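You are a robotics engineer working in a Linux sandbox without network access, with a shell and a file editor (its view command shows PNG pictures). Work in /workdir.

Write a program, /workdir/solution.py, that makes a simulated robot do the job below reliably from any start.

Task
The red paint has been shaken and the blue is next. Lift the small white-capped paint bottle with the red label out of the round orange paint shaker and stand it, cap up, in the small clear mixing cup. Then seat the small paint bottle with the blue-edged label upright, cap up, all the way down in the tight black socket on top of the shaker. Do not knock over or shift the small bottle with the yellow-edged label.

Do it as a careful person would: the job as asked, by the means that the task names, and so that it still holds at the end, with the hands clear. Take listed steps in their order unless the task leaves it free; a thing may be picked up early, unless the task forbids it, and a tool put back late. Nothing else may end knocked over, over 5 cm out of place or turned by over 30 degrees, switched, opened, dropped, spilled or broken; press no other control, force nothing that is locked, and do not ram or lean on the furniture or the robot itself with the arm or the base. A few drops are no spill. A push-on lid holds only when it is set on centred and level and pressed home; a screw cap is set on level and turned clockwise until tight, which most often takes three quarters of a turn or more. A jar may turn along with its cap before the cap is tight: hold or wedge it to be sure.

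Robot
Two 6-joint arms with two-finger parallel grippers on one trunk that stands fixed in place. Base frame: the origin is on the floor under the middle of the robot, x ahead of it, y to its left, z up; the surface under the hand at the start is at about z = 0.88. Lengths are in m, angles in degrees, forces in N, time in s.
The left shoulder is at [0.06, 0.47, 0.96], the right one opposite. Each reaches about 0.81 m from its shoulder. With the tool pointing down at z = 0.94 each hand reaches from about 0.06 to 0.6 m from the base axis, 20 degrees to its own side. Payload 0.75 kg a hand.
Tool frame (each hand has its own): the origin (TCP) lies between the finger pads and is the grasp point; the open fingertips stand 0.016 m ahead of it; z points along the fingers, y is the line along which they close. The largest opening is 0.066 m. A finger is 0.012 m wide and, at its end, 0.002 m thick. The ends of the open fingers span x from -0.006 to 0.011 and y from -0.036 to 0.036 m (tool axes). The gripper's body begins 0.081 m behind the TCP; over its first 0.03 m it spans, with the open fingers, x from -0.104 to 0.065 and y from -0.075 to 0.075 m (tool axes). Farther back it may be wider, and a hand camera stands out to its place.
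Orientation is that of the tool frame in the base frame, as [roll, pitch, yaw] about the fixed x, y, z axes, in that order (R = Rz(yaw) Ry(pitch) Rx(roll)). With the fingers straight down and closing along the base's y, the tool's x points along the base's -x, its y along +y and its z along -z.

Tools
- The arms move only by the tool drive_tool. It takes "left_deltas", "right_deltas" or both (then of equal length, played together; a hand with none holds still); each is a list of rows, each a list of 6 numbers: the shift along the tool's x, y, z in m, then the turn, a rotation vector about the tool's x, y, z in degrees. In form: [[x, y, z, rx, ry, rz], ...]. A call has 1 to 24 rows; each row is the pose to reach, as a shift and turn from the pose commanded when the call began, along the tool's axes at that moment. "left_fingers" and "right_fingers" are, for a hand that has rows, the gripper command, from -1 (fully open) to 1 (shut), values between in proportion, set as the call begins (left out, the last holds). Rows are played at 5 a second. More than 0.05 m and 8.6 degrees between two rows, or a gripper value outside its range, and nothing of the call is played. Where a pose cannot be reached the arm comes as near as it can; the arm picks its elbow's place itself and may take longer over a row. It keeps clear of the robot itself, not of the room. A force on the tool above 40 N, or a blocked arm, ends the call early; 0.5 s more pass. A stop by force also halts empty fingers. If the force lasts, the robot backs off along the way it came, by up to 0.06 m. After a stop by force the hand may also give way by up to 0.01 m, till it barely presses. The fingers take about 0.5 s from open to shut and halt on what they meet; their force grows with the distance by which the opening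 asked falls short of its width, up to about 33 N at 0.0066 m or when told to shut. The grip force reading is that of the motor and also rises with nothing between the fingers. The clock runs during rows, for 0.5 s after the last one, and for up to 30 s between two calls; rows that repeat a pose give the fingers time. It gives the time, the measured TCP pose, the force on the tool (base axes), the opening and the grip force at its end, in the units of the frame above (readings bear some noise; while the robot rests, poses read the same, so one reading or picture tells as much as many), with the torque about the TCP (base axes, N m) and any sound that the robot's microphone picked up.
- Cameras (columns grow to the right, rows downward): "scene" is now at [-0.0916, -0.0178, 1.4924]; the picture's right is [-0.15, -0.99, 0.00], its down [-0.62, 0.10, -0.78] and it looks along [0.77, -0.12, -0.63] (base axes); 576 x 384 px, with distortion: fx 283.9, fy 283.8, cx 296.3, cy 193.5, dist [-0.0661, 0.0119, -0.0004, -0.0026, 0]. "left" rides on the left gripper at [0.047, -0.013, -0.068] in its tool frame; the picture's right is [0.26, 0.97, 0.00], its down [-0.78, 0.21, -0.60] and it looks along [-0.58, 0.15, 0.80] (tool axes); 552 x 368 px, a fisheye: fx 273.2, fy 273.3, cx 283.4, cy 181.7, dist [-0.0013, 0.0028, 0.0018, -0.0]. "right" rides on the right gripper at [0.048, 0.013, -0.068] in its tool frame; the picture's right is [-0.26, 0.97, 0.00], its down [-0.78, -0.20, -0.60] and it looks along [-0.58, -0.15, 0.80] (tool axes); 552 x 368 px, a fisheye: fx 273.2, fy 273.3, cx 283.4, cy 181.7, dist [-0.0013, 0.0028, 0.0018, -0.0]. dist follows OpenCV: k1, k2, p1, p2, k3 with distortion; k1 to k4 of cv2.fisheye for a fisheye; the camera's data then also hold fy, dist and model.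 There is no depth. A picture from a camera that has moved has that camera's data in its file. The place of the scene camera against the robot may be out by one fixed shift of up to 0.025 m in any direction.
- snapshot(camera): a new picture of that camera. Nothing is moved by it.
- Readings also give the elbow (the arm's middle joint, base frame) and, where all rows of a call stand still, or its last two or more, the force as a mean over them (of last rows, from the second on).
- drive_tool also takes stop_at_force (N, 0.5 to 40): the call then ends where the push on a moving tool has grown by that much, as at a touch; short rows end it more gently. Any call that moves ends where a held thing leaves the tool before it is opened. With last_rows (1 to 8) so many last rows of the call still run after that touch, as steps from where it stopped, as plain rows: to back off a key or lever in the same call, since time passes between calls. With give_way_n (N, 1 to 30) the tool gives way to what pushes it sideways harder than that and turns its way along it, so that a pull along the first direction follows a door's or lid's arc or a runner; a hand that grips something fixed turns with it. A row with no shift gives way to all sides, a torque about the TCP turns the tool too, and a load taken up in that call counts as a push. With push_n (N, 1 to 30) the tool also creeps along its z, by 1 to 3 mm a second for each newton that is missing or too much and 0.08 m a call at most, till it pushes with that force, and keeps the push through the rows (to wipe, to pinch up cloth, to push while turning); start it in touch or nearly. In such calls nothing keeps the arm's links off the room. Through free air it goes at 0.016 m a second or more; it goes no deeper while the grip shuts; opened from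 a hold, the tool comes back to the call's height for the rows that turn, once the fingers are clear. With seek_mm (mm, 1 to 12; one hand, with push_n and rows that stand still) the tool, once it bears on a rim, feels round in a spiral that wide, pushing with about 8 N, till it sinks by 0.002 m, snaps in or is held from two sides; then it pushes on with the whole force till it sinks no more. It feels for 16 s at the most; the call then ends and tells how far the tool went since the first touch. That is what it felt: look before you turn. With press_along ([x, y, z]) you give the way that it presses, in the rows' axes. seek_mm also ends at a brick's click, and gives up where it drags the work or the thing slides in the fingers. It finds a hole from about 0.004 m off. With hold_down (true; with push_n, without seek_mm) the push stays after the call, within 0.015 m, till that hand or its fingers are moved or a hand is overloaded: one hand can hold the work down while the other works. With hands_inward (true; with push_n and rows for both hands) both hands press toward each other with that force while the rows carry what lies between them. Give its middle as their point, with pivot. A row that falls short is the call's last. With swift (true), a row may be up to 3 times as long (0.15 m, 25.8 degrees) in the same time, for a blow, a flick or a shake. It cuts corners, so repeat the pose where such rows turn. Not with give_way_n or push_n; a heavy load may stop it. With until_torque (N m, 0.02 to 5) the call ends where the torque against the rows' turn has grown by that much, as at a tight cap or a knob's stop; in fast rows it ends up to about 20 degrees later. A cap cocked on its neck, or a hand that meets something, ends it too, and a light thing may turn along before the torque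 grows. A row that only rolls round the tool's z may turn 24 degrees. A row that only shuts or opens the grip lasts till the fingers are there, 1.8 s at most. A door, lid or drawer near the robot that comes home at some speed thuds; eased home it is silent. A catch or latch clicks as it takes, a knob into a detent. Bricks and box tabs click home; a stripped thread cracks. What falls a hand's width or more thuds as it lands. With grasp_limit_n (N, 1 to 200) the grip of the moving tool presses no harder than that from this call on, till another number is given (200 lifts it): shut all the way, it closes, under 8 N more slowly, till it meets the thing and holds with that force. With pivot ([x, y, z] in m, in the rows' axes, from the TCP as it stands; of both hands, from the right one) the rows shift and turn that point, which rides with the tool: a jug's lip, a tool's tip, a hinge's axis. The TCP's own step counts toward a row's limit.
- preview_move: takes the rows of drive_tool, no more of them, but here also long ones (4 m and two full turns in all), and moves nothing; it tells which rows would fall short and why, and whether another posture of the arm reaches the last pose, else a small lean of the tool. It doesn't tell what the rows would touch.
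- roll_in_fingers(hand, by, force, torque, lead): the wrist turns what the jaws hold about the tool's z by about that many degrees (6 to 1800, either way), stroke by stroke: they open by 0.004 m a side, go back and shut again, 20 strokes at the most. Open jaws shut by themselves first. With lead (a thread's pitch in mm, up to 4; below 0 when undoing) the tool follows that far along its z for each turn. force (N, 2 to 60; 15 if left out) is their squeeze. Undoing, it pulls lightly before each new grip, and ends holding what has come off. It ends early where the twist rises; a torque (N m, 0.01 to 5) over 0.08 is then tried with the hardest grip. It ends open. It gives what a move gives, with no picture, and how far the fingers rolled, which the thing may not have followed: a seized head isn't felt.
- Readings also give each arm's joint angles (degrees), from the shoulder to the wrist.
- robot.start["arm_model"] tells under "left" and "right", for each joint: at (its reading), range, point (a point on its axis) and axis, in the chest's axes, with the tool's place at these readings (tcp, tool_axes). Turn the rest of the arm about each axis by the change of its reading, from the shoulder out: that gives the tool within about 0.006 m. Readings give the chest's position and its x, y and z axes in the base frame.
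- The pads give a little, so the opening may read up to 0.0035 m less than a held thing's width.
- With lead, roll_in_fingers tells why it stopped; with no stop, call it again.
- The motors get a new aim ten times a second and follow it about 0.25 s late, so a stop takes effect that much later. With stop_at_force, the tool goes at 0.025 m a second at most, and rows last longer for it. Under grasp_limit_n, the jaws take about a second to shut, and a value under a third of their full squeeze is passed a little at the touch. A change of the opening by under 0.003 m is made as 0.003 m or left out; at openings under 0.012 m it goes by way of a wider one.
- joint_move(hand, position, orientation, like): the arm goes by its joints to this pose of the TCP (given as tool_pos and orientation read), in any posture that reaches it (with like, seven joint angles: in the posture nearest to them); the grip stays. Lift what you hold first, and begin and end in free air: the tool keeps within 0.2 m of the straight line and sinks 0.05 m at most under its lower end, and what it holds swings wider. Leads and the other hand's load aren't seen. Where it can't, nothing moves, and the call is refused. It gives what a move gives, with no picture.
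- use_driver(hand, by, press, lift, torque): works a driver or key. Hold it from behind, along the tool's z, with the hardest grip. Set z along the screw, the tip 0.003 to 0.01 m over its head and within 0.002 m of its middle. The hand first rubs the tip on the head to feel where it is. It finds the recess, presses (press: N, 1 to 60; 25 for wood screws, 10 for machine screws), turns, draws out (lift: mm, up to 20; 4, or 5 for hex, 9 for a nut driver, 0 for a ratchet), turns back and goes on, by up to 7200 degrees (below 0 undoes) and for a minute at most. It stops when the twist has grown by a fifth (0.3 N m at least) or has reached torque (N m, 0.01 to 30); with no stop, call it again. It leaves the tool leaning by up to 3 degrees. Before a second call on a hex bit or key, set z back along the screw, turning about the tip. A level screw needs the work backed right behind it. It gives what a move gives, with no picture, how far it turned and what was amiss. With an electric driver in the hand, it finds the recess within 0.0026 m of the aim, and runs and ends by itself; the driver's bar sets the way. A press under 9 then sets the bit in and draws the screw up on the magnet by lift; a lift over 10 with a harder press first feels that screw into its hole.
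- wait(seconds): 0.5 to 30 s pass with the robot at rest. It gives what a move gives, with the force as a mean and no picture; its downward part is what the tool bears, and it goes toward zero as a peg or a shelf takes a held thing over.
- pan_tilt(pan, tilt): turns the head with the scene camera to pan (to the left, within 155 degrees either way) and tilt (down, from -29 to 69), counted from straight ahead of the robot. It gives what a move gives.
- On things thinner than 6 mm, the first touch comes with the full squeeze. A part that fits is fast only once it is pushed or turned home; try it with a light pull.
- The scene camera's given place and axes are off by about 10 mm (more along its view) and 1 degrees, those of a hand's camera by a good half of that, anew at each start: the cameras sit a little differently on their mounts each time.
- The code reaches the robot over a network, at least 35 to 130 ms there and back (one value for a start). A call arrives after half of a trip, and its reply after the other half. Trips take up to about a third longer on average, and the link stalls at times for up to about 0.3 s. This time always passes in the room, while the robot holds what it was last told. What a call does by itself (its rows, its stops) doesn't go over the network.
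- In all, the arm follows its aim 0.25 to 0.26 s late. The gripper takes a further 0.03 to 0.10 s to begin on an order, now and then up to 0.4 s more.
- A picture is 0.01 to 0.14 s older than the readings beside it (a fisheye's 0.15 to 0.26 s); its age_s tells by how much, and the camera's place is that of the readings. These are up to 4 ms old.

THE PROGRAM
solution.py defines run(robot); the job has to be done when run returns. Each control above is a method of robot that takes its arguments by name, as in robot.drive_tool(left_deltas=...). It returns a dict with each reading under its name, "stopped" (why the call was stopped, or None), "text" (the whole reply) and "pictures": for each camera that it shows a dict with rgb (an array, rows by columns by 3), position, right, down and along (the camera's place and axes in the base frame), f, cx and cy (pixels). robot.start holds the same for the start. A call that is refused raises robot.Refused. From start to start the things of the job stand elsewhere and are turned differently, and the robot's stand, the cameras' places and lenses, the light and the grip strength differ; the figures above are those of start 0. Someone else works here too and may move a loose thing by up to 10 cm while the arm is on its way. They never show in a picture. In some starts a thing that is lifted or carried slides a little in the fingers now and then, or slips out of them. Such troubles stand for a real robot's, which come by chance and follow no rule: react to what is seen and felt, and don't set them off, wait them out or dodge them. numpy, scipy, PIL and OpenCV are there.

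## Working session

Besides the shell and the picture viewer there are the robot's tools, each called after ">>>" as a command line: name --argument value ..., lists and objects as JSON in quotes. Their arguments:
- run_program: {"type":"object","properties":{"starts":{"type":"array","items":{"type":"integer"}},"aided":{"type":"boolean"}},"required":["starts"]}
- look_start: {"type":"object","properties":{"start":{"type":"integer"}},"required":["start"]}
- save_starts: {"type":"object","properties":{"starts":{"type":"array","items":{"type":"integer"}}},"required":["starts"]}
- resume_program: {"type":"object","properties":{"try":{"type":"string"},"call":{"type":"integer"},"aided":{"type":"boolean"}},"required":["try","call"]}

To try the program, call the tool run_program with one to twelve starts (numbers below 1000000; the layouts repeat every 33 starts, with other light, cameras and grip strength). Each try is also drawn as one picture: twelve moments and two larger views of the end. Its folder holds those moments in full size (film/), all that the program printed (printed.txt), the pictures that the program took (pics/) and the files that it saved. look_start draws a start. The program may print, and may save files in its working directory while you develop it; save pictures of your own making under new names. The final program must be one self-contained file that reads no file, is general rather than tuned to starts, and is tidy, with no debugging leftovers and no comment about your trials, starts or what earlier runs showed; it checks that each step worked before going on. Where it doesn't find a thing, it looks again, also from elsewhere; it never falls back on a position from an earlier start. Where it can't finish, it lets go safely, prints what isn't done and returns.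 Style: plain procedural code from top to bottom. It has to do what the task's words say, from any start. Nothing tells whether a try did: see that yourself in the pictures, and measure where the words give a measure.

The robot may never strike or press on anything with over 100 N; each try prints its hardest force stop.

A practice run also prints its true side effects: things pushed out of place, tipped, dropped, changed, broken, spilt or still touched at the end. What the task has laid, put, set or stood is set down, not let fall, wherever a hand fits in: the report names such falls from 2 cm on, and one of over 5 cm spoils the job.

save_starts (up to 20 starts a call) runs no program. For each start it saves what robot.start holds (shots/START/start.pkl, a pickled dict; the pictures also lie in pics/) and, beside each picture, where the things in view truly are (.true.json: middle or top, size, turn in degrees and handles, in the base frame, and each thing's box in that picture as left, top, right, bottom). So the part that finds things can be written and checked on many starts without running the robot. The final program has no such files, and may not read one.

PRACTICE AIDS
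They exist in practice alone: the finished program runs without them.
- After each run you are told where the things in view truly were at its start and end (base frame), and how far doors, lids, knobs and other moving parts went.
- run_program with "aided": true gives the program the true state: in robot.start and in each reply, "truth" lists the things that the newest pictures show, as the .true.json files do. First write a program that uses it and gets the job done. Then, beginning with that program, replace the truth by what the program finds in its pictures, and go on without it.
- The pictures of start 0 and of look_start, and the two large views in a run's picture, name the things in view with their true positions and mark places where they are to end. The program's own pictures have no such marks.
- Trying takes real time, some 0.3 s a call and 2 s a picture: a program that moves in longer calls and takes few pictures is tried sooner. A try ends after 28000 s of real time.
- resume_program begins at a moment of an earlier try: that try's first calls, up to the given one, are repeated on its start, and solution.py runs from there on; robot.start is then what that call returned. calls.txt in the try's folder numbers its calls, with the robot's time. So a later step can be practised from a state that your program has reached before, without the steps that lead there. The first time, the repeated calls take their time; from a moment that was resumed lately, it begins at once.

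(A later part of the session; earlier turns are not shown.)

View /workdir/v/m.png

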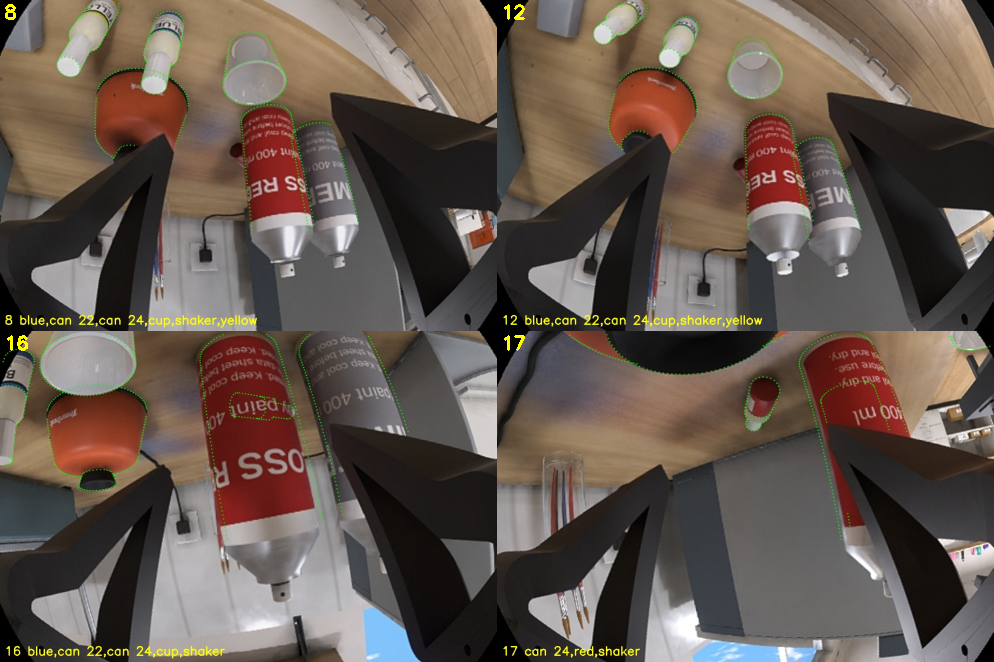

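```bash
cd /workdir && ls && cat mk.sh && wc -l src/*.py && cat src/a_head.py src/b_vision.py
```

```text
FV.pkl
R.pkl
S.pkl
V.pkl
V2.pkl
ba.py
base.py
cal1.py
cal2.py
cal2b.py
cal3.py
cal4.py
cal5.py
calls.py
dv.py
ed.py
el.py
fit.py
geo.py
hb.py
jl.py
kin.py
lib.py
lv.py
mc.py
mk.sh
mont.py
n.sh
old
pics
pl.py
runs
s.sh
shots
solution.py
src
start0
summ.py
sw.py
sw2.py
t1.py
t10.py
t2.py
t3.py
t4.py
t5.py
t6.py
t7.py
t8.py
t9.py
tr.py
v
z.py
cd /workdir; cat src/{a_head,b_vision,c_arm,d_estimate,e_plan,f_task,z_debug}.py > solution.py; python3 -c "exec(open('solution.py').read())"
   53 src/a_head.py
  318 src/b_vision.py
  194 src/c_arm.py
  294 src/d_estimate.py
  234 src/e_plan.py
  499 src/f_task.py
  107 src/z_debug.py
 1699 total
"""Moves the red paint bottle from the shaker to the mixing cup, then seats the blue one.

Everything on the bench is round, so each thing is found by fitting its outline in the
pictures.  The same fits calibrate the arm and its camera while the job goes on.
Lengths are in m and angles in radians, unless a name or a comment says otherwise.
"""
from types import SimpleNamespace

import cv2
import numpy as np
from scipy.spatial.transform import Rotation

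UP = np.array([0.0, 0.0, 1.0])
BENCH = 0.88
SEAT = BENCH + 0.071        # floor of the shaker's socket
CUP_FLOOR = BENCH + 0.004
BED = BENCH + 0.0127        # axis of a lying bottle


def round_shape(profile, rings, body):
    """A body of revolution, given in mm from the foot up.

    profile: (height, radius, colour within the outline at this corner, and on the side above it);
    None leaves that piece of the outline out.  rings: (height, radius, colour above the ring) of
    circles that show as edges.  body: a colour, and heights at which the side has it.
    """
    return SimpleNamespace(profile=np.array([row[:2] for row in profile]) / 1000,
                           corners=[row[2] for row in profile], sides=[row[3] for row in profile],
                           rings=[(z / 1000, r / 1000, colour) for z, r, colour in rings],
                           colour=body[0], heights=np.array(body[1]) / 1000)


BOTTLE = round_shape([(0, 13, 'not pale', 'any'), (31.5, 13.15, None, 'any'), (45.6, 13.3, 'any', 'any'),
                      (52.4, 8.9, None, 'any'), (78, 8.5, None, None)],
                     [(31.5, 13.15, 'pale'), (78, 8.5, 'any')], ('pale or blue', (36, 42, 48, 58, 66, 74)))
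SHAKER = round_shape([(0, 56.6, 'dark', None), (4, 56.6, None, 'orange'), (46, 46.6, 'orange', 'orange'),
                      (53, 44.8, 'orange', 'orange'), (58.2, 40, 'orange', 'orange'), (60.9, 32, 'orange', None),
                      (62, 8, None, None), (66.5, 8, None, None), (66.6, 15.8, 'dark', 'dark'),
                      (77.3, 19.7, 'dark', 'dark'), (78.9, 17.6, 'dark', None)], [], ('orange', (15, 30, 45, 55)))
CUP = round_shape([(0, 20.2, 'any', 'any'), (50, 26.2, None, None)], [(50, 26.2, 'any')],
                  ('pale', (8, 18, 28, 38, 46)))
CAN = round_shape([(0, 33.3, 'any', 'any'), (153, 33.3, None, 'any'), (178, 15.5, None, None), (197, 7, None, None)],
                  [(135.5, 33.3, 'pale')], ('not wood', (20, 60, 100, 140, 160)))

# Edges of a finger near its tip, in the tool frame, with y counted outward from the pad.
FINGER_EDGES = np.array([[(14.7, 17.9, -20), (7.4, 2.2, 16)], [(4, 0, 15.9), (-1.2, 0, 15.9)],
                         [(-2.9, 0.1, 14), (-16.7, 4, -24)]]) / 1000


class Trouble(Exception):
    """A step did not work out."""


# ---------------------------------------------------------------- geometry

def turn(vector):
    return cv2.Rodrigues(np.asarray(vector, float))[0]


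def turn_vector(matrix):
    return Rotation.from_matrix(matrix).as_rotvec()


def unit(v):
    return v / (np.linalg.norm(v, axis=-1, keepdims=True) + 1e-12)


def nearest_rotation(matrix):
    u, _, v = np.linalg.svd(np.asarray(matrix, float))
    return u @ v


def frame_on(axis):
    """A rotation whose third column is the axis."""
    helper = np.eye(3)[0] if abs(axis[0]) < 0.9 else np.eye(3)[1]
    second = unit(np.cross(axis, helper))
    return np.column_stack([np.cross(second, axis), second, axis])


def angle_between(a, b):
    return np.arccos(np.clip(np.dot(unit(a), unit(b)), -1, 1))


def is_lying(axis):
    return axis[2] < 0.5


def flat_distance(a, b):
    return float(np.hypot(a[0] - b[0], a[1] - b[1]))


# ---------------------------------------------------------------- pictures

def make_view(picture):
    """A picture with its camera and the images that the searches need."""
    rgb = cv2.GaussianBlur(picture['rgb'].astype(np.float32) / 255, (0, 0), 0.7)
    mix = np.array([[33, 33, 33], [90, -90, 0], [45, 45, -90]], np.float32)
    view = SimpleNamespace(
        p=np.array(picture['position'], float), lens=picture, rgb=rgb, opponent=rgb @ mix.T,
        R=nearest_rotation(np.column_stack([picture['right'], picture['down'], picture['along']])),
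        masked=np.zeros(rgb.shape[:2], np.uint8))
    smooth = cv2.GaussianBlur(view.opponent, (0, 0), 0.8)
    view.slopes = [cv2.Sobel(smooth, cv2.CV_32F, *order) / 8 for order in ((1, 0), (0, 1))]
    view.colours = colour_classes(rgb)
    return view


def colour_classes(rgb):
    """How pale, orange, red, blue and yellow each pixel is, judged against the bench's wood."""
    total = rgb.sum(2) + 0.05
    warm, green = (rgb[..., 0] - rgb[..., 2]) / total, rgb[..., 1] / total
    wood = (warm > 0.11) & (warm < 0.3) & (green > 0.305) & (total > 0.8) & (rgb[..., 0] < 0.97)
    if wood.sum() > 2000:
        tint = np.median(rgb[wood], axis=0)
        rgb = rgb * (np.array([0.71, 0.58, 0.39], np.float32) / tint) * (tint.sum() / 1.68)
        total = rgb.sum(2) + 0.05
        warm, green = (rgb[..., 0] - rgb[..., 2]) / total, rgb[..., 1] / total

    def ramp(value, zero, one):
        return np.clip((value - zero) / (one - zero), 0, 1).astype(np.float32)

    pale = ramp(warm, 0.15, 0.10) * ramp(warm, -0.12, -0.06) * ramp(total, 0.6, 0.9)
    return {'pale': pale, 'not pale': 1 - pale, 'pale or blue': np.maximum(pale, ramp(warm, -0.2, -0.3)),
            'dark': ramp(total / np.median(total), 0.62, 0.42),
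            'orange': ramp(warm, 0.24, 0.32) * ramp(green, 0.31, 0.29) * ramp(green, 0.17, 0.21),
            'red': ramp(warm, 0.24, 0.34) * ramp(green, 0.23, 0.19),
            'blue': ramp(warm, -0.03, -0.13),
            'yellow': ramp(warm, 0.21, 0.29) * ramp(green, 0.32, 0.345),
            'not wood': 1 - ramp(abs(warm - 0.185), 0.09, 0.06) * ramp(green, 0.29, 0.31)}


def project(view, points):
    q = (points - view.p) @ view.R
    lens, k = view.lens, view.lens['dist']
    if lens['model'] == 'fisheye':
        r = np.hypot(q[..., 0], q[..., 1]) + 1e-12
        t = np.arctan2(r, q[..., 2])
        t2 = t * t
        scale = t * (1 + t2 * (k[0] + t2 * (k[1] + t2 * (k[2] + t2 * k[3])))) / r
        x, y = q[..., 0] * scale, q[..., 1] * scale
    else:
        depth = np.maximum(q[..., 2], 1e-3)
        a, b = q[..., 0] / depth, q[..., 1] / depth
        r2 = np.minimum(a * a + b * b, 3)
        scale = 1 + r2 * (k[0] + r2 * (k[1] + r2 * k[4]))
        x = a * scale + 2 * k[2] * a * b + k[3] * (r2 + 2 * a * a)
        y = b * scale + k[2] * (r2 + 2 * b * b) + 2 * k[3] * a * b
    return np.stack([lens['f'] * x + lens['cx'], lens['fy'] * y + lens['cy']], -1)


def sample(image, pixels, how=cv2.INTER_LINEAR):
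    """The image's values at an array of (column, row) places of any shape."""
    flat = pixels.reshape(-1, 2).astype(np.float32)
    grid = np.resize(flat, (len(flat) // 1024 + 1, 1024, 2))
    values = cv2.remap(image, grid, None, how, borderMode=cv2.BORDER_REPLICATE)
    return values.reshape((-1,) + image.shape[2:])[:len(flat)].reshape(pixels.shape[:-1] + image.shape[2:])


def in_sight(view, pixels):
    height, width = view.masked.shape
    inside = (pixels > 3).all(-1) & (pixels < [width - 4, height - 4]).all(-1)
    return inside & (sample(view.masked, pixels, cv2.INTER_NEAREST) == 0)


def image_normals(view, points, tangents):
    pixels = project(view, points)
    along = unit(project(view, points + 1e-4 * tangents) - pixels)
    return pixels, np.stack([-along[..., 1], along[..., 0]], -1)


def nearest_edges(view, pixels, normals, reach, inner=()):
    """Looks along each normal for an edge, best one with the named colour behind it.

    Gives where the edges are and how much each counts.
    """
    steps = np.arange(-reach - 1, reach + 1.01, 0.5)
    line = pixels[:, None] + normals[:, None] * steps[:, None]
    along = normals[:, None, ::-1] * [1, -1]
    colours = sum(sample(view.opponent, line + k * along, cv2.INTER_CUBIC) for k in (-1.5, 0, 1.5)) / 3
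    slope = np.linalg.norm(colours[:, 2:] - colours[:, :-2], axis=2)
    before, middle, after = slope[:, :-2], slope[:, 1:-1], slope[:, 2:]
    steps, fitting = steps[2:-2], np.ones(middle.shape)
    for name in set(inner) - {'any'}:
        rows = inner == name
        fitting[rows] = 0.15 + 0.85 * sample(view.colours[name], line[rows, 2:-2] - 2 * normals[rows, None])
    merit = np.minimum(middle, 6 + 0.1 * middle) * np.exp(-(steps / reach) ** 2) * fitting
    merit *= (middle >= before) & (middle > after)
    best = np.arange(len(pixels)), merit.argmax(1)
    bend = np.minimum(before[best] - 2 * middle[best] + after[best], -1e-6)
    found = merit[best] > 0.7
    shift = found * (steps[best[1]] + 0.25 * (before[best] - after[best]) / bend)
    return pixels + normals * shift[:, None], found * np.minimum(middle[best] / 5, 1) * np.minimum(2 * fitting[best], 1)


# ---------------------------------------------------------------- round things in a picture

def covered(points, eye, solids):
    """Which points are hidden from the eye by solids, each given as (shape, foot, axis)."""
    path = points[:, None] + unit(eye - points)[:, None] * np.geomspace(0.002, 0.25, 48)[:, None]
    hidden = np.zeros(len(points), bool)
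    for shape, foot, axis in solids:
        height = (path - foot) @ axis
        radius = np.linalg.norm(path - foot - height[..., None] * axis, axis=2)
        hidden |= (radius < np.interp(height, *shape.profile.T, left=0, right=0) - 0.0003).any(1)
    return hidden


def outline(view, shape, foot, axis, spacing):
    """The edges of a shape that the camera sees, so many pixels apart.

    Gives their points, tangents (whose image normals point outward) and inner colours.
    """
    frame = frame_on(axis)
    eye = (view.p - foot) @ frame
    away, bearing = np.hypot(eye[0], eye[1]), np.arctan2(eye[1], eye[0])
    step = spacing * np.linalg.norm(eye - [0, 0, 0.04]) / view.lens['f']
    rise = np.diff(shape.profile, axis=0)
    faces = np.vstack([(-1, 0), unit(rise[:, ::-1] * [-1, 1]), (1, 0)])      # normals as (up, out)
    pieces = []

    def spatial(up, out, a):
        return np.column_stack([out * np.cos(a), out * np.sin(a), up + 0 * a])

    def add_circle(z, r, colour, outward, faces=None):
        a = np.linspace(0, 2 * np.pi, max(8, int(5 * r / step)), endpoint=False)
        if faces is not None:
            facing = faces[:, :1] * (eye[2] - z) + faces[:, 1:] * (away * np.cos(a) - r)
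            a = a[facing[0] * facing[1] < 0]
        a = a + bearing
        pieces.append((spatial(z, r, a), spatial(0, 1, a + np.pi / 2), spatial(*outward, a), [colour] * len(a)))

    for i, (z, r) in enumerate(shape.profile):
        if shape.corners[i]:
            add_circle(z, r, shape.corners[i], faces[i] + faces[i + 1], faces[i:i + 2])
        if shape.sides[i]:
            grazing = (r + rise[i, 1] / rise[i, 0] * (eye[2] - z)) / (away + 1e-9)
            for a in bearing + np.array([-1, 1]) * np.arccos(grazing) if abs(grazing) < 1 else ():
                line = spatial(*rise[i], a)[0]
                count = int(np.linalg.norm(np.cross(line, unit(eye - spatial(z, r, a)[0]))) / step + 0.5)
                t, a = (np.arange(count) + 0.5) / max(count, 1), np.full(count, a)
                pieces.append((spatial(z, r, a) + t[:, None] * line, unit(spatial(*rise[i], a)),
                               spatial(*faces[i + 1], a), [shape.sides[i]] * count))
    for z, r, colour in shape.rings:
        add_circle(z, r, colour, (-1, 0))
    points, tangents, outward, colours = (np.concatenate(part) for part in zip(*pieces))
    tangents *= np.where((np.cross(points - eye, tangents) * outward).sum(1) < 0, -1, 1)[:, None]
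    points, tangents = points @ frame.T + foot, tangents @ frame.T
    facing = ~covered(points, view.p, [(shape, foot, axis)])
    return points[facing], tangents[facing], colours[facing]


def surface(view, shape, foot, axis, heights, bearings=(-0.8, -0.3, 0.3, 0.8)):
    """Points on the side of a shape that faces the camera."""
    toward = unit(np.cross(axis, np.cross(view.p - foot, axis)))
    across = np.cross(axis, toward)
    return np.array([foot + z * axis + np.interp(z, *shape.profile.T) * (np.cos(a) * toward + np.sin(a) * across)
                     for z in heights for a in bearings])


def match_scores(view, shape, foot, axis, shifts, solids):
    """How well the picture shows the shape at each shift from a pose; 1 is a perfect match."""
    scores = np.zeros(len(shifts))
    marks = surface(view, shape, foot, axis, shape.heights)
    marks = marks[~covered(marks, view.p, solids)]
    if not len(marks):
        return scores
    pixels = project(view, marks + shifts[:, None])
    seen = in_sight(view, pixels)
    colour = (sample(view.colours[shape.colour], pixels) * seen).sum(1) / np.maximum(seen.sum(1), 8)
    likely = colour > 0.35
    if not likely.any():
        return scores
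    points, tangents, _ = outline(view, shape, foot, axis, 3)
    keep = np.linspace(0, len(points) - 1, min(len(points), 70)).astype(int)
    least = 0.6 * len(keep)
    keep = keep[~covered(points[keep], view.p, solids)]
    if len(keep) < 10:
        return scores
    normals = image_normals(view, points[keep], tangents[keep])[1]
    pixels = project(view, points[keep] + shifts[likely, None])
    seen = in_sight(view, pixels)
    dx, dy = (sample(slope, pixels) for slope in view.slopes)
    across = np.linalg.norm(dx * normals[:, :1] + dy * normals[:, 1:], axis=2)
    along = np.linalg.norm(dy * normals[:, :1] - dx * normals[:, 1:], axis=2)
    edge = np.maximum(across - along, 0) / (across + along + 1.0)
    scores[likely] = 1.5 * colour[likely] * (edge * seen).sum(1) / np.maximum(seen.sum(1), least)
    return scores


def search(view, shape, centre, radius, axes=(UP,), solids=(), count=3):
    """The likeliest poses of a shape whose foot is level with centre and within radius of it.

    Gives (score, foot, axis), best first.
    """
    distance = np.linalg.norm(view.p - centre)
    tile = min(2 * radius, 0.25 * distance)
    ticks = np.linspace(-tile / 2, tile / 2, int(tile * view.lens['f'] / distance / 1.7) + 2)
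    shifts = np.stack(np.meshgrid(ticks, ticks, [0.0]), -1).reshape(-1, 3)
    tiles = int(np.ceil(2 * radius / tile - 1e-6))
    offsets = (np.arange(tiles) - (tiles - 1) / 2) * tile
    found, best, apart = [], [], 1.5 * shape.profile[:, 1].max()
    for middle in centre + np.stack(np.meshgrid(offsets, offsets, [0.0]), -1).reshape(-1, 3):
        if flat_distance(middle, centre) < radius + tile / 2:
            for axis in axes:
                scores = match_scores(view, shape, middle, axis, shifts, solids)
                scores *= np.linalg.norm(middle + shifts - centre, axis=1) < 1.1 * radius
                found += [(scores[i], middle + shifts[i], axis) for i in np.argsort(-scores)[:40] if scores[i] > 0.25]
    for score, foot, axis in sorted(found, key=lambda candidate: -candidate[0]):
        if len(best) < count and all(flat_distance(foot + 0.035 * axis, f + 0.035 * a) > apart for _, f, a in best):
            best.append((score, foot, axis))
    return best


def is_mixed(view, foot, axis):
    """Whether a bottle is blue above its label: pressing the socket right down runs the shaker."""
    return sample(view.colours['blue'], project(view, surface(view, BOTTLE, foot, axis, (0.039, 0.045)))).mean() > 0.6


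def fit(view, shape, foot, axis, solids=(), spread=(0.015, 0.08), reaches=(5, 4, 3, 2, 2)):
    """Refines a pose on the picture's edges; spread tells how far it may shift and tilt.

    Gives the foot, the axis, their covariance (shift, then tilt) and the share of the
    visible outline that lies on an edge; or None if too little of the shape is in sight.
    """
    frame, start, x = frame_on(axis), foot + 0.04 * axis, np.zeros(5)
    prior = np.diag(1 / np.repeat(spread, [3, 2]) ** 2)
    mixed = shape is BOTTLE and is_mixed(view, foot, axis)

    def pose(x):
        rotation = turn(frame[:, :2] @ x[3:]) @ frame
        return start + x[:3] - 0.04 * rotation[:, 2], rotation

    def misses(x):
        foot, rotation = pose(x)
        return ((project(view, local @ rotation.T + foot) - edges) * normals).sum(1)

    for reach in reaches:
        foot, rotation = pose(x)
        points, tangents, colours = outline(view, shape, foot, rotation[:, 2], 2.5)
        pixels, normals = image_normals(view, points, tangents)
        seen = in_sight(view, pixels) & ~covered(points, view.p, solids) & ~(mixed & (colours == 'pale'))
        if seen.sum() < max(16, 0.12 * len(seen)):
            return None
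        local, normals = (points[seen] - foot) @ rotation, normals[seen]
        edges, strength = nearest_edges(view, pixels[seen], normals, reach, colours[seen])
        for _ in range(3):
            miss = misses(x)
            jacobian = np.column_stack([(misses(x + 1e-5 * e) - miss) / 1e-5 for e in np.eye(5)])
            weight = strength / (1 + (3 * miss / reach) ** 2) ** 2
            information = jacobian.T @ (jacobian * weight[:, None])
            x = x - np.linalg.solve(information + prior, jacobian.T @ (weight * miss) + prior @ x)
    foot, rotation = pose(x)
    return SimpleNamespace(foot=foot, axis=rotation[:, 2], seen=seen.mean(),
                           covariance=np.linalg.inv(information + 0.01 * prior),
                           quality=np.mean((abs(misses(x)) < 0.8) & (strength > 0.3)))


def label_colour(view, foot, axis, solids=()):
    """'red', 'blue' or 'yellow' by the label's coloured edges, or None if they don't show."""
    bands = [surface(view, BOTTLE, foot, axis, heights, np.linspace(-0.9, 0.9, 9))
             for heights in ((0.001, 0.002, 0.003), (0.0285, 0.0297, 0.031))]
    shares = dict(red=0.0, blue=0.0, yellow=0.0)
    for points in bands:
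        pixels = project(view, points)
        seen = (in_sight(view, pixels) & ~covered(points, view.p, solids)).reshape(3, -1)
        for name in shares:
            shares[name] += (sample(view.colours[name], pixels).reshape(3, -1) * seen).max(0).mean()
    first, second = sorted(shares, key=shares.get, reverse=True)[:2]
    return first if shares[first] > 0.15 + 2 * shares[second] else None
```

```bash
cd /workdir && cat src/c_arm.py src/d_estimate.py
```

```text
# ---------------------------------------------------------------- the arms

JOINTS = [0, 1, 3, 4, 5, 6]                             # the third reading is no joint
SAG = np.radians([0.0, 1.35, 0.42, 0.0, 0.13, 0.0])     # how far each joint rests beyond its aim
FRICTION = np.radians([0.15, 1.1, 0.37, 0.2, 0.25, 0.2])        # and how far it trails when it turns
UPPER_ARM, FOREARM, HAND = 0.3059, 0.3, 0.2
CROOK = np.radians(11.31)                               # the upper arm's lean at a reading of zero
OPEN = 0.066


def make_arm(start, hand, first):
    """An arm's model and state; its calibration takes the estimate's entries from first on."""
    model, chest = start['arm_model'][hand], np.array(start['chest position'])
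    arm = SimpleNamespace(
        hand=hand, zero=np.radians(model['at'])[JOINTS], limits=np.radians(model['range'])[JOINTS].T,
        axes=unit(np.array(model['axis'], float)[JOINTS]), points=np.array(model['point'])[JOINTS] + chest,
        tcp=np.array(model['tcp']) + chest, tool=nearest_rotation(np.transpose(model['tool_axes'])),
        offsets=slice(first, first + 6), camera_turn=slice(first + 6, first + 9),
        lag=SAG + [FRICTION, -FRICTION], mount=None, mount_quality=-1.0, held=None, looks=0)
    arm.shoulder = arm.points[1]
    take_readings(arm, start)
    arm.aim, arm.last_look = read_pose(start, hand), arm.q
    return arm


def forward(arm, q):
    """The tool's position and rotation at these joint angles, and the Jacobian."""
    rotation, shift, axes, points = np.eye(3), np.zeros(3), [], []
    for axis, point, angle in zip(arm.axes, arm.points, q - arm.zero):
        axes.append(rotation @ axis)
        points.append(rotation @ point + shift)
        rotation = rotation @ turn(axis * angle)
        shift = points[-1] - rotation @ point
    tcp, axes = rotation @ arm.tcp + shift, np.array(axes)
    return tcp, rotation @ arm.tool, np.vstack([np.cross(axes, tcp - np.array(points)).T, axes.T])


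def inverse(arm, p, R, q):
    """The joint angles near q that come closest to a pose, and whether they reach it."""
    scale = np.array([1, 1, 1, 0.2, 0.2, 0.2])
    for _ in range(25):
        tcp, tool, jacobian = forward(arm, q)
        miss, jacobian = np.r_[p - tcp, turn_vector(R @ tool.T)] * scale, jacobian * scale[:, None]
        if miss @ miss < 1e-10:
            break
        step = np.linalg.solve(jacobian.T @ jacobian + (1e-7 + 0.05 * miss @ miss) * np.eye(6), jacobian.T @ miss)
        q = np.clip(q + step * min(1, 0.4 / abs(step).max()), *arm.limits)
    return q, miss @ miss < 1e-7


def posture(arm, p, R):
    """The joint angles that reach a pose with the elbow up and the wrist well bent, or None."""
    wrist = p - HAND * R[:, 2] - arm.shoulder
    span = np.linalg.norm(wrist)
    if span > UPPER_ARM + FOREARM - 0.011 or np.hypot(wrist[0], wrist[1]) < 0.12:
        return None
    yaw, lean = np.arctan2(wrist[1], wrist[0]), np.arccos(wrist[2] / span)
    upper = lean - np.arccos((UPPER_ARM ** 2 + span ** 2 - FOREARM ** 2) / (2 * UPPER_ARM * span)) - CROOK
    fore = lean + np.arccos((FOREARM ** 2 + span ** 2 - UPPER_ARM ** 2) / (2 * FOREARM * span))
    local = (turn(yaw * UP) @ turn([0, fore, 0])).T @ R
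    q = np.array([yaw, upper, fore - upper, np.arctan2(local[1, 2], local[0, 2]),
                  np.arccos(np.clip(local[2, 2], -1, 1)), np.arctan2(local[2, 1], -local[2, 0])])
    q[[0, 3, 5]] *= np.sign(arm.axes[0, 2])             # the left arm mirrors the right
    within = (q > arm.limits[0] + 0.1).all() and (q < arm.limits[1] - 0.1).all()
    return q if within and q[4] > 0.2 and abs(q[3]) < 2.2 else None


def strain(arm, p, R):
    """A cost that passes 1 where the elbow or the wrist gets too straight for fine moves; infinite out of reach."""
    q = posture(arm, p, R)
    if q is None:
        return np.inf
    return max(0.0, (0.82 - (q[2] - CROOK)) / 0.15) ** 2 + max(0.0, (0.6 - q[4]) / 0.15) ** 2


def read_pose(reply, hand):
    rotation = Rotation.from_euler('xyz', reply[hand + '_orientation'], degrees=True)
    return np.array(reply[hand + '_tool_pos'], float), rotation.as_matrix()


def take_readings(arm, reply):
    rough = np.radians(reply[arm.hand + '_joint angles'])[JOINTS]
    arm.q = inverse(arm, *read_pose(reply, arm.hand), rough)[0]
    arm.gap = reply[arm.hand + '_finger_gap']


def true_joints(w, arm):
    return arm.q + w.x[arm.offsets]


def tool_pose(w, arm):
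    """Where the tool truly is, by the readings and the calibration."""
    return forward(arm, true_joints(w, arm))[:2]


def tool_rotation(heading, pitch):
    """The tool pointing along a heading, pitched down, with its fingers closing level."""
    z = np.array([np.cos(heading) * np.cos(pitch), np.sin(heading) * np.cos(pitch), -np.sin(pitch)])
    y = np.array([-np.sin(heading), np.cos(heading), 0.0])
    return np.column_stack([np.cross(y, z), y, z])


def heading_to(arm, point):
    return np.arctan2(point[1] - arm.shoulder[1], point[0] - arm.shoulder[0])


def between(a, b, step, turn_step=0.1):
    """Evenly spaced poses that lead from pose a to pose b."""
    shift, twist = b[0] - a[0], turn_vector(b[1] @ a[1].T)
    count = int(max(np.linalg.norm(shift) / step, np.linalg.norm(twist) / turn_step)) + 1
    return [(a[0] + shift * k / count, turn(twist * k / count) @ a[1]) for k in range(1, count + 1)]


def command_present_pose(w, arm, reply):
    """Makes the pose of a reply the commanded one, from which the next rows count."""
    arm.aim = read_pose(reply, arm.hand)
    try:
        take_readings(arm, w.robot.joint_move(
            hand=arm.hand, position=reply[arm.hand + '_tool_pos'],
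            orientation=reply[arm.hand + '_orientation'], like=reply[arm.hand + '_joint angles']))
    except w.robot.Refused:
        pass


def send(w, arm, aims, **options):
    """Plays a list of commanded poses; gives why it was stopped, or None."""
    origin, axes = arm.aim
    rows = [np.r_[(p - origin) @ axes, np.degrees(turn_vector(axes.T @ R))].tolist() for p, R in aims]
    reply = w.robot.drive_tool(**{arm.hand + '_deltas': rows}, **options)
    take_readings(arm, reply)
    arm.aim = aims[-1]
    if reply['stopped']:
        command_present_pose(w, arm, reply)
    return reply['stopped']


def follow(w, arm, poses, touching=False, coming_from=None):
    """Leads the tool through true poses, aiming each joint ahead by what its friction takes.

    The joints count as coming from where they are, or from a given pose.  Gives why it was stopped, or None.
    """
    def readings_at(p, R, near):
        return inverse(arm, p, R, near + w.x[arm.offsets])[0] - w.x[arm.offsets]

    begin = q = readings_at(*coming_from, arm.q) if coming_from else arm.q
    middle, half = arm.lag.mean(0), (arm.lag[0] - arm.lag[1]) / 2
    aims, sense = [arm.aim], np.zeros(6)
    for p, R in poses:
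        goal = readings_at(p, R, q)
        moving = abs(goal - q) > np.radians(0.06)
        sense = np.where(moving, np.sign(goal - q), sense)
        q = goal
        command = q - middle + half * sense
        aims += between(aims[-1], forward(arm, command)[:2], 0.048, 0.14)
    aims = aims[1:] + [aims[-1]]
    for first in range(0, len(aims), 24):
        stopped = send(w, arm, aims[first:first + 24])
        if stopped:
            return stopped
    if not touching:
        for j in np.flatnonzero((sense != 0) & (abs(q - begin) > np.radians(0.15))):
            side, stuck = int(sense[j] > 0), (arm.q[j] - begin[j]) / (q[j] - begin[j]) < 0.3
            arm.lag[side, j] += (1.0 if stuck else 0.5) * np.clip(arm.q[j] - command[j] - arm.lag[side, j], -0.02, 0.02)
        arm.lag = np.clip(arm.lag, SAG - 3 * FRICTION, SAG + 3 * FRICTION)
    return None


def move(w, arm, p, R, step=0.03, touching=False):
    return follow(w, arm, between(tool_pose(w, arm), (p, R), step), touching)


def relax(w, arm, **options):
    """Takes the strain off the joints, so that the tool stays where it is."""
    rest = forward(arm, arm.q - arm.lag.mean(0))[:2]
    return send(w, arm, between(arm.aim, rest, 0.048, 0.14) + [rest], **options)


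def set_fingers(w, arm, gap):
    relax(w, arm, **{arm.hand + '_fingers': float(np.clip(1 - 2 * gap / OPEN, -1, 1))})


def settle(w, arm, p, R, point=np.zeros(3), within=0.0008, tries=6):
    """Moves until a point that rides with the tool is where this pose puts it; gives the miss."""
    for _ in range(tries):
        here, axes = tool_pose(w, arm)
        miss = (p + R @ point - here - axes @ point) * [1, 1, 0.5]
        if np.linalg.norm(miss) < within and np.linalg.norm(turn_vector(R @ axes.T)) < 0.02:
            break
        if move(w, arm, p, R, 0.012):
            raise Trouble('the %s hand has run into something' % arm.hand)
    here, axes = tool_pose(w, arm)
    return p + R @ point - here - axes @ point


# ---------------------------------------------------------------- the estimate
# One Kalman filter holds each arm's joint offsets and camera turn, and where the things stand.

CELLS = np.arange(-0.8, 1.0, 0.01)              # the grid of the bench's map, along x and y
OVERHANG = 0.03                                 # how far handles and switches stand out of an appliance
CLUTTER = 0.025                                 # the height of the small things that have no model


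def make_world(robot):
    arms = {hand: make_arm(robot.start, hand, 9 * i) for i, hand in enumerate(('right', 'left'))}
    for hand, arm in arms.items():
        find_mount(arm, make_view(robot.start['pictures'][hand]))
    spread = np.radians([1.0, 1.2, 1.5, 2.5, 2.5, 2.5, 0.5, 0.5, 0.5] * 2)
    return SimpleNamespace(robot=robot, arms=arms, things={}, x=np.zeros(18), P=np.diag(spread ** 2),
                           bench=None, set_down=set(), dropped={}, misses=[])


def put(w, name, shape, foot, spread, axis=None):
    """Enters a thing that stands flat, or is loose with an axis of its own.

    Its place against the shaker's is known to within spread.
    """
    if name not in w.things:
        w.things[name] = SimpleNamespace(shape=shape, index=slice(len(w.x), len(w.x) + 2), guess=shape is CAN)
        w.x, w.P = np.pad(w.x, (0, 2)), np.pad(w.P, (0, 2))
    thing, shaker = w.things[name], w.things['shaker']
    thing.z, thing.standing, thing.axis = foot[2], axis is None, UP if axis is None else axis
    w.x[thing.index] = foot[:2]
    w.P[thing.index, :] = w.P[shaker.index, :] * (thing is not shaker)
    w.P[:, thing.index] = w.P[:, shaker.index] * (thing is not shaker)
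    w.P[thing.index, thing.index] += spread ** 2 * np.eye(2)


def place_of(w, name):
    return np.r_[w.x[w.things[name].index], w.things[name].z]


def solids_but(w, *names):
    """The things as (shape, foot, axis), without those named."""
    return [(thing.shape, place_of(w, name), thing.axis) for name, thing in w.things.items() if name not in names]


def camera_pose(arm, x):
    p, R = forward(arm, arm.q + x[arm.offsets])[:2]
    R = R @ turn(x[arm.camera_turn])
    return p + R @ arm.mount[0], R @ arm.mount[1]


def finger_edges(gap, camera_y):
    """Points along both fingers' visible edges, with tangents that have the finger on one side."""
    points, tangents = [], []
    for side in (-1, 1):
        for k, (a, b) in enumerate((FINGER_EDGES + [0, gap / 2, 0]) * [1, side, 1]):
            if k == 0 or gap / 2 - side * camera_y > 0.008:
                count = 6 if k == 1 else 14
                points.append(np.linspace(a, b, count + 2)[1:-1])
                tangents.append(np.tile(unit(b - a) * side, (count, 1)))
    return np.vstack(points), np.vstack(tangents)


def find_mount(arm, view):
    """Finds where the camera truly sits on the hand from the open fingers, and keeps the clearest fit."""
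    p, R = forward(arm, arm.q)[:2]
    nominal_p, nominal_R = view.p, view.R = (view.p - p) @ R, R.T @ view.R
    points, tangents = finger_edges(arm.gap, nominal_p[1])
    normals = image_normals(view, points, tangents)[1]
    light = np.log(cv2.GaussianBlur(view.opponent[..., 0], (0, 0), 1.5) + 10)
    ticks = np.arange(-21, 22, 1.5) / 1000
    shifts = np.stack(np.meshgrid(ticks, ticks, ticks), -1).reshape(-1, 3)
    pixels = project(view, points - shifts[:, None])
    contrast = sample(light, pixels + 4 * normals) - sample(light, pixels - 4 * normals)
    x = np.r_[shifts[np.clip(contrast, -0.5, 0.5).mean(1).argmax()], 0, 0, 0]
    prior = np.diag(1 / np.repeat([0.01, 0.01], 3) ** 2)

    def misses(x):
        view.p, view.R = nominal_p + x[:3], turn(x[3:]) @ nominal_R
        return ((project(view, points) - edges) * normals).sum(1)

    view.p = nominal_p + x[:3]
    for reach in (7, 5, 3, 2):
        pixels, normals = image_normals(view, points, tangents)
        edges, strength = nearest_edges(view, pixels, normals, reach)
        for _ in range(3):
            jacobian = np.column_stack([(misses(x + 1e-5 * e) - misses(x)) / 1e-5 for e in np.eye(6)])
            miss = misses(x)
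            weight = strength / (1 + (3 * miss / reach) ** 2)
            x = x - np.linalg.solve(jacobian.T @ (jacobian * weight[:, None]) + prior,
                                    jacobian.T @ (weight * miss) + prior @ x)
        miss = misses(x)
    quality = np.mean((abs(miss) < 0.8) & (strength > 0.5))
    if quality > arm.mount_quality:
        arm.mount, arm.mount_quality = (view.p, view.R), quality


def mask_fingers(w, arm, view):
    p, R = tool_pose(w, arm)
    tips = FINGER_EDGES.reshape(-1, 3)
    roots = np.array([(0.022, 0.034, -0.05), (0.022, 0, -0.05), (-0.026, 0.004, -0.05), (-0.026, 0.034, -0.05)])
    for side in (-1, 1):
        corners = (np.vstack([tips, roots]) + [0, arm.gap / 2, 0]) * [1, side, 1]
        hull = cv2.convexHull(project(view, corners @ R.T + p).astype(np.int32))
        cv2.fillConvexPoly(view.masked, hull, 1)
    view.masked = cv2.dilate(view.masked, np.ones((7, 7), np.uint8))


def hand_view(w, arm):
    """A picture from the resting hand, with the camera where the estimate has it."""
    relax(w, arm)
    view = make_view(w.robot.snapshot(camera=arm.hand)['pictures'][arm.hand])
    if not arm.looks:
        find_mount(arm, view)
    travel = abs(arm.q - arm.last_look)
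    w.P[arm.offsets, arm.offsets] += np.diag((np.radians(0.03) + 0.006 * travel + 0.003 * travel.max()) ** 2)
    arm.last_look = arm.q
    view.arm, view.found = arm, set()
    view.p, view.R = camera_pose(arm, w.x)
    mask_fingers(w, arm, view)
    return view


def absorb(w, view, name, seen):
    """Corrects the estimate by a fit of an upright thing; False if the two can't be squared."""
    arm, thing, tilts = view.arm, w.things[name], frame_on(seen.axis)[:, :2]
    middle = seen.foot + 0.04 * seen.axis
    sight, distance = unit(middle - view.p), np.linalg.norm(middle - view.p)
    noise = 0.5 * seen.covariance + np.diag([(0.0002 + 0.002 * distance) ** 2] * 3 + [0.008 ** 2] * 2)
    noise[:3, :3] += np.eye(3) * 0.003 ** 2 * (thing.shape is CAN) + np.outer(sight, sight) * (0.012 * distance) ** 2

    def surprise(x):
        p, R = camera_pose(arm, x)
        back = view.R @ R.T
        expected = back @ (np.r_[x[thing.index], thing.z + 0.04] - p) + view.p
        return np.r_[middle - expected, np.cross(back @ UP, seen.axis) @ tilts]

    x = w.x.copy()
    for _ in range(3):
        now, H = surprise(x), np.zeros((5, len(x)))
        for i in np.r_[arm.offsets, arm.camera_turn, thing.index]:
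            H[:, i] = (now - surprise(x + 1e-5 * np.eye(len(x))[i])) / 1e-5
        innovation, S = now + H @ (x - w.x), H @ w.P @ H.T + noise
        gain = w.P @ H.T @ np.linalg.inv(S)
        x = w.x + gain @ innovation
    chi = innovation @ np.linalg.solve(S, innovation)
    note('absorb', name, 'chi %.1f q %.2f seen %.2f d %.2f' % (chi, seen.quality, seen.seen, distance), (innovation * [1e3, 1e3, 1e3, 57, 57]).round(1))  # DEBUG
    if chi > 25:
        return False
    w.x, w.P = x, w.P - gain @ S @ gain.T
    view.p, view.R = camera_pose(arm, x)
    return True


def held_solids(w, arm):
    if arm.held is None:
        return []
    p, R = tool_pose(w, arm)
    return [(BOTTLE, p + R @ arm.held.foot, R @ arm.held.axis)]


def share_in_sight(view, shape, foot, axis, solids):
    points = outline(view, shape, foot, axis, 4)[0]
    return np.sum(in_sight(view, project(view, points)) & ~covered(points, view.p, solids)) / max(len(points), 1)


def blockers(w, arm, name):
    """What may hide a thing from a hand's camera; the cup is clear and only blurs what is in it."""
    inside = 'cup' in w.things and flat_distance(place_of(w, 'cup'), place_of(w, name)) < 0.02
    return solids_but(w, name, None if inside else 'cup') + held_solids(w, arm)


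def sightings(w, view, name, radius, solids):
    """Good fits of a thing in a hand's picture: at its known pose, then at the likeliest ones round it."""
    thing, expected, arm = w.things[name], place_of(w, name), view.arm
    doubt = np.sqrt(w.P[thing.index, thing.index].trace())
    doubt += 0.3 * np.sqrt(w.P[arm.offsets, arm.offsets].trace()) * np.linalg.norm(expected - view.p)
    if doubt < 0.03 and not radius:
        for reaches in ((5, 4, 3, 2, 2), (14, 10, 7, 5, 3, 2))[:1 + (np.linalg.norm(expected - view.p) < 0.17)]:
            seen = fit(view, thing.shape, expected, thing.axis, solids, reaches=reaches)
            note('direct', name, seen and (round(seen.quality, 2), round(seen.seen, 2)))  # DEBUG
            if seen and seen.quality > 0.8:
                yield seen
    axes = [turn(a * UP) @ thing.axis for a in (-0.24, -0.12, 0, 0.12, 0.24)] if is_lying(thing.axis) else [thing.axis]
    for score, foot, axis in search(view, thing.shape, expected, max(np.clip(doubt, 0.008, 0.06), radius), axes, solids):
        seen = fit(view, thing.shape, foot, axis, solids) if score > 0.3 else None
        note('cand', name, radius, 'score %.2f' % score, foot.round(3), seen and round(seen.quality, 2), seen and thing.shape is BOTTLE and label_colour(view, seen.foot, seen.axis, solids))  # DEBUG
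        if seen and seen.quality > 0.6 and seen.seen > 0.25:
            yield seen


def accept(w, view, name, seen):
    """Takes a fit into the estimate: of a thing that is where it was, was moved, or is loose."""
    thing, was = w.things[name], place_of(w, name)
    if thing.standing and absorb(w, view, name, seen):
        return True
    if seen.quality < 0.7 or seen.seen < 0.3:
        return False
    if not thing.standing:
        middle, axis = seen.foot + 0.04 * seen.axis, seen.axis
        if abs(axis[2]) < 0.12 and abs(middle[2] - BED) < 0.004:
            middle, axis = view.p + (middle - view.p) * (BED - view.p[2]) / (middle[2] - view.p[2]), unit(axis * [1, 1, 0])
        put(w, name, thing.shape, middle - 0.04 * axis, 0.002, axis)
        return True
    before = w.x.copy(), w.P.copy()
    put(w, name, thing.shape, np.r_[seen.foot[:2], thing.z], 0.03)
    if not absorb(w, view, name, seen):
        w.x, w.P = before
        return False
    say('MOVED', name, ((place_of(w, name) - was) * 1e3).round())  # DEBUG
    for other in w.things:
        if other != name and flat_distance(place_of(w, other), was) < 0.015 and w.things[other].z > thing.z:
            w.x[w.things[other].index] += (place_of(w, name) - was)[:2]
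    return True


def locate(w, view, name, radius=0.0):
    """Finds a thing at its known place or within radius of it; a bottle takes its label's name."""
    shape, solids = w.things[name].shape, blockers(w, view.arm, name)
    taken = [place_of(w, other) + 0.035 * w.things[other].axis for other in view.found if w.things[other].shape is shape]
    for seen in sightings(w, view, name, radius, solids):
        if all(np.linalg.norm(seen.foot + 0.035 * seen.axis - middle) > 0.022 for middle in taken):
            colour = label_colour(view, seen.foot, seen.axis, solids) if shape is BOTTLE else name
            if (name.startswith('bottle') or colour == name or not (colour or radius)) and accept(w, view, name, seen):
                w.things[name].guess = False
                w.things[colour or name] = w.things.pop(name)
                view.found.add(colour or name)
                return True
    return False


def look(w, arm, wanted=None):
    """Takes a picture and updates the things in it; the view tells their names.

    The wanted thing, and any that should be in plain sight and isn't, is looked for as far
    off as someone may have moved it; a mere guess that isn't there is dropped.
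    """
    view = hand_view(w, arm)
    debug_save(w, view)  # DEBUG
    names = sorted(w.things, key=lambda n: (n != 'shaker', not w.things[n].standing, n.startswith('bottle')))
    for name in [name for name in names if not locate(w, view, name)]:
        thing = w.things[name]
        if name not in view.found and thing.standing and thing.z == BENCH:
            plain = share_in_sight(view, thing.shape, place_of(w, name), UP, blockers(w, arm, name)) > 0.6
            if (plain or name == wanted) and not name.startswith('bottle'):
                locate(w, view, name, 0.13)
            if plain and 'shaker' in view.found and (thing.guess or name.startswith('bottle')):
                del w.things[name]
    arm.looks += 'shaker' in view.found
    debug_view(w, view, sorted(view.found))  # DEBUG
    return view


def scene_view(w, pan=0.0, tilt=42.0):
    """A picture from the head; once the shaker is known, it tells the camera's shift."""
    w.robot.pan_tilt(pan=pan, tilt=tilt)
    w.robot.wait(seconds=0.5)
    view = make_view(w.robot.snapshot(camera='scene')['pictures']['scene'])
    view.aim = pan, tilt
    if 'shaker' in w.things:
        for score, foot, _ in search(view, SHAKER, place_of(w, 'shaker'), 0.07, count=1):
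            if score > 0.45:
                view.p = view.p + place_of(w, 'shaker') - foot
    return view


def grid(height):
    return np.stack(np.meshgrid(CELLS, CELLS, [height]), -1)[:, :, 0]


def bare_wood(view, shaker):
    """Which cells of the map show bare wood in a picture from the head, and where the bench's front edge is."""
    pixels = project(view, grid(BENCH))
    bare = (sample(view.colours['not wood'], pixels) < 0.5) & in_sight(view, pixels)
    before = (CELLS < shaker[0] - 0.08) & (bare[abs(CELLS - shaker[1]) < 0.25].mean(0) < 0.25)
    return bare, CELLS[before].max() + 0.01


def map_bench(w, view):
    """Notes the bench's front edge, its bare places, and the room left by the big appliances and the low things."""
    bare, front = bare_wood(view, place_of(w, 'shaker'))
    bare[~bare] = covered(grid(BENCH)[~bare], view.p, solids_but(w))
    taken = (~bare & (CELLS > front + 0.02)).astype(np.uint8)
    big = cv2.morphologyEx(taken, cv2.MORPH_OPEN, cv2.getStructuringElement(cv2.MORPH_ELLIPSE, (13, 13)))
    big = cv2.dilate(big, np.ones((5, 5), np.uint8)) & taken
    room = 0.01 * cv2.distanceTransform(1 - big, cv2.DIST_L2, 5) - OVERHANG
    low = 0.01 * cv2.distanceTransform(1 - cv2.morphologyEx(taken, cv2.MORPH_OPEN, np.ones((3, 3))), cv2.DIST_L2, 5)
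    w.bench = SimpleNamespace(view=view, front=front, bare=(bare & (CELLS > front)).astype(np.float32),
                              room=room, low=low)
    debug_map(w, sample(view.lens['rgb'], project(view, grid(BENCH))))  # DEBUG


def on_map(layer, points):
    cells = np.clip(np.rint((points[..., :2] - CELLS[0]) / 0.01).astype(int), 0, len(CELLS) - 1)
    return layer[cells[..., 1], cells[..., 0]]
```

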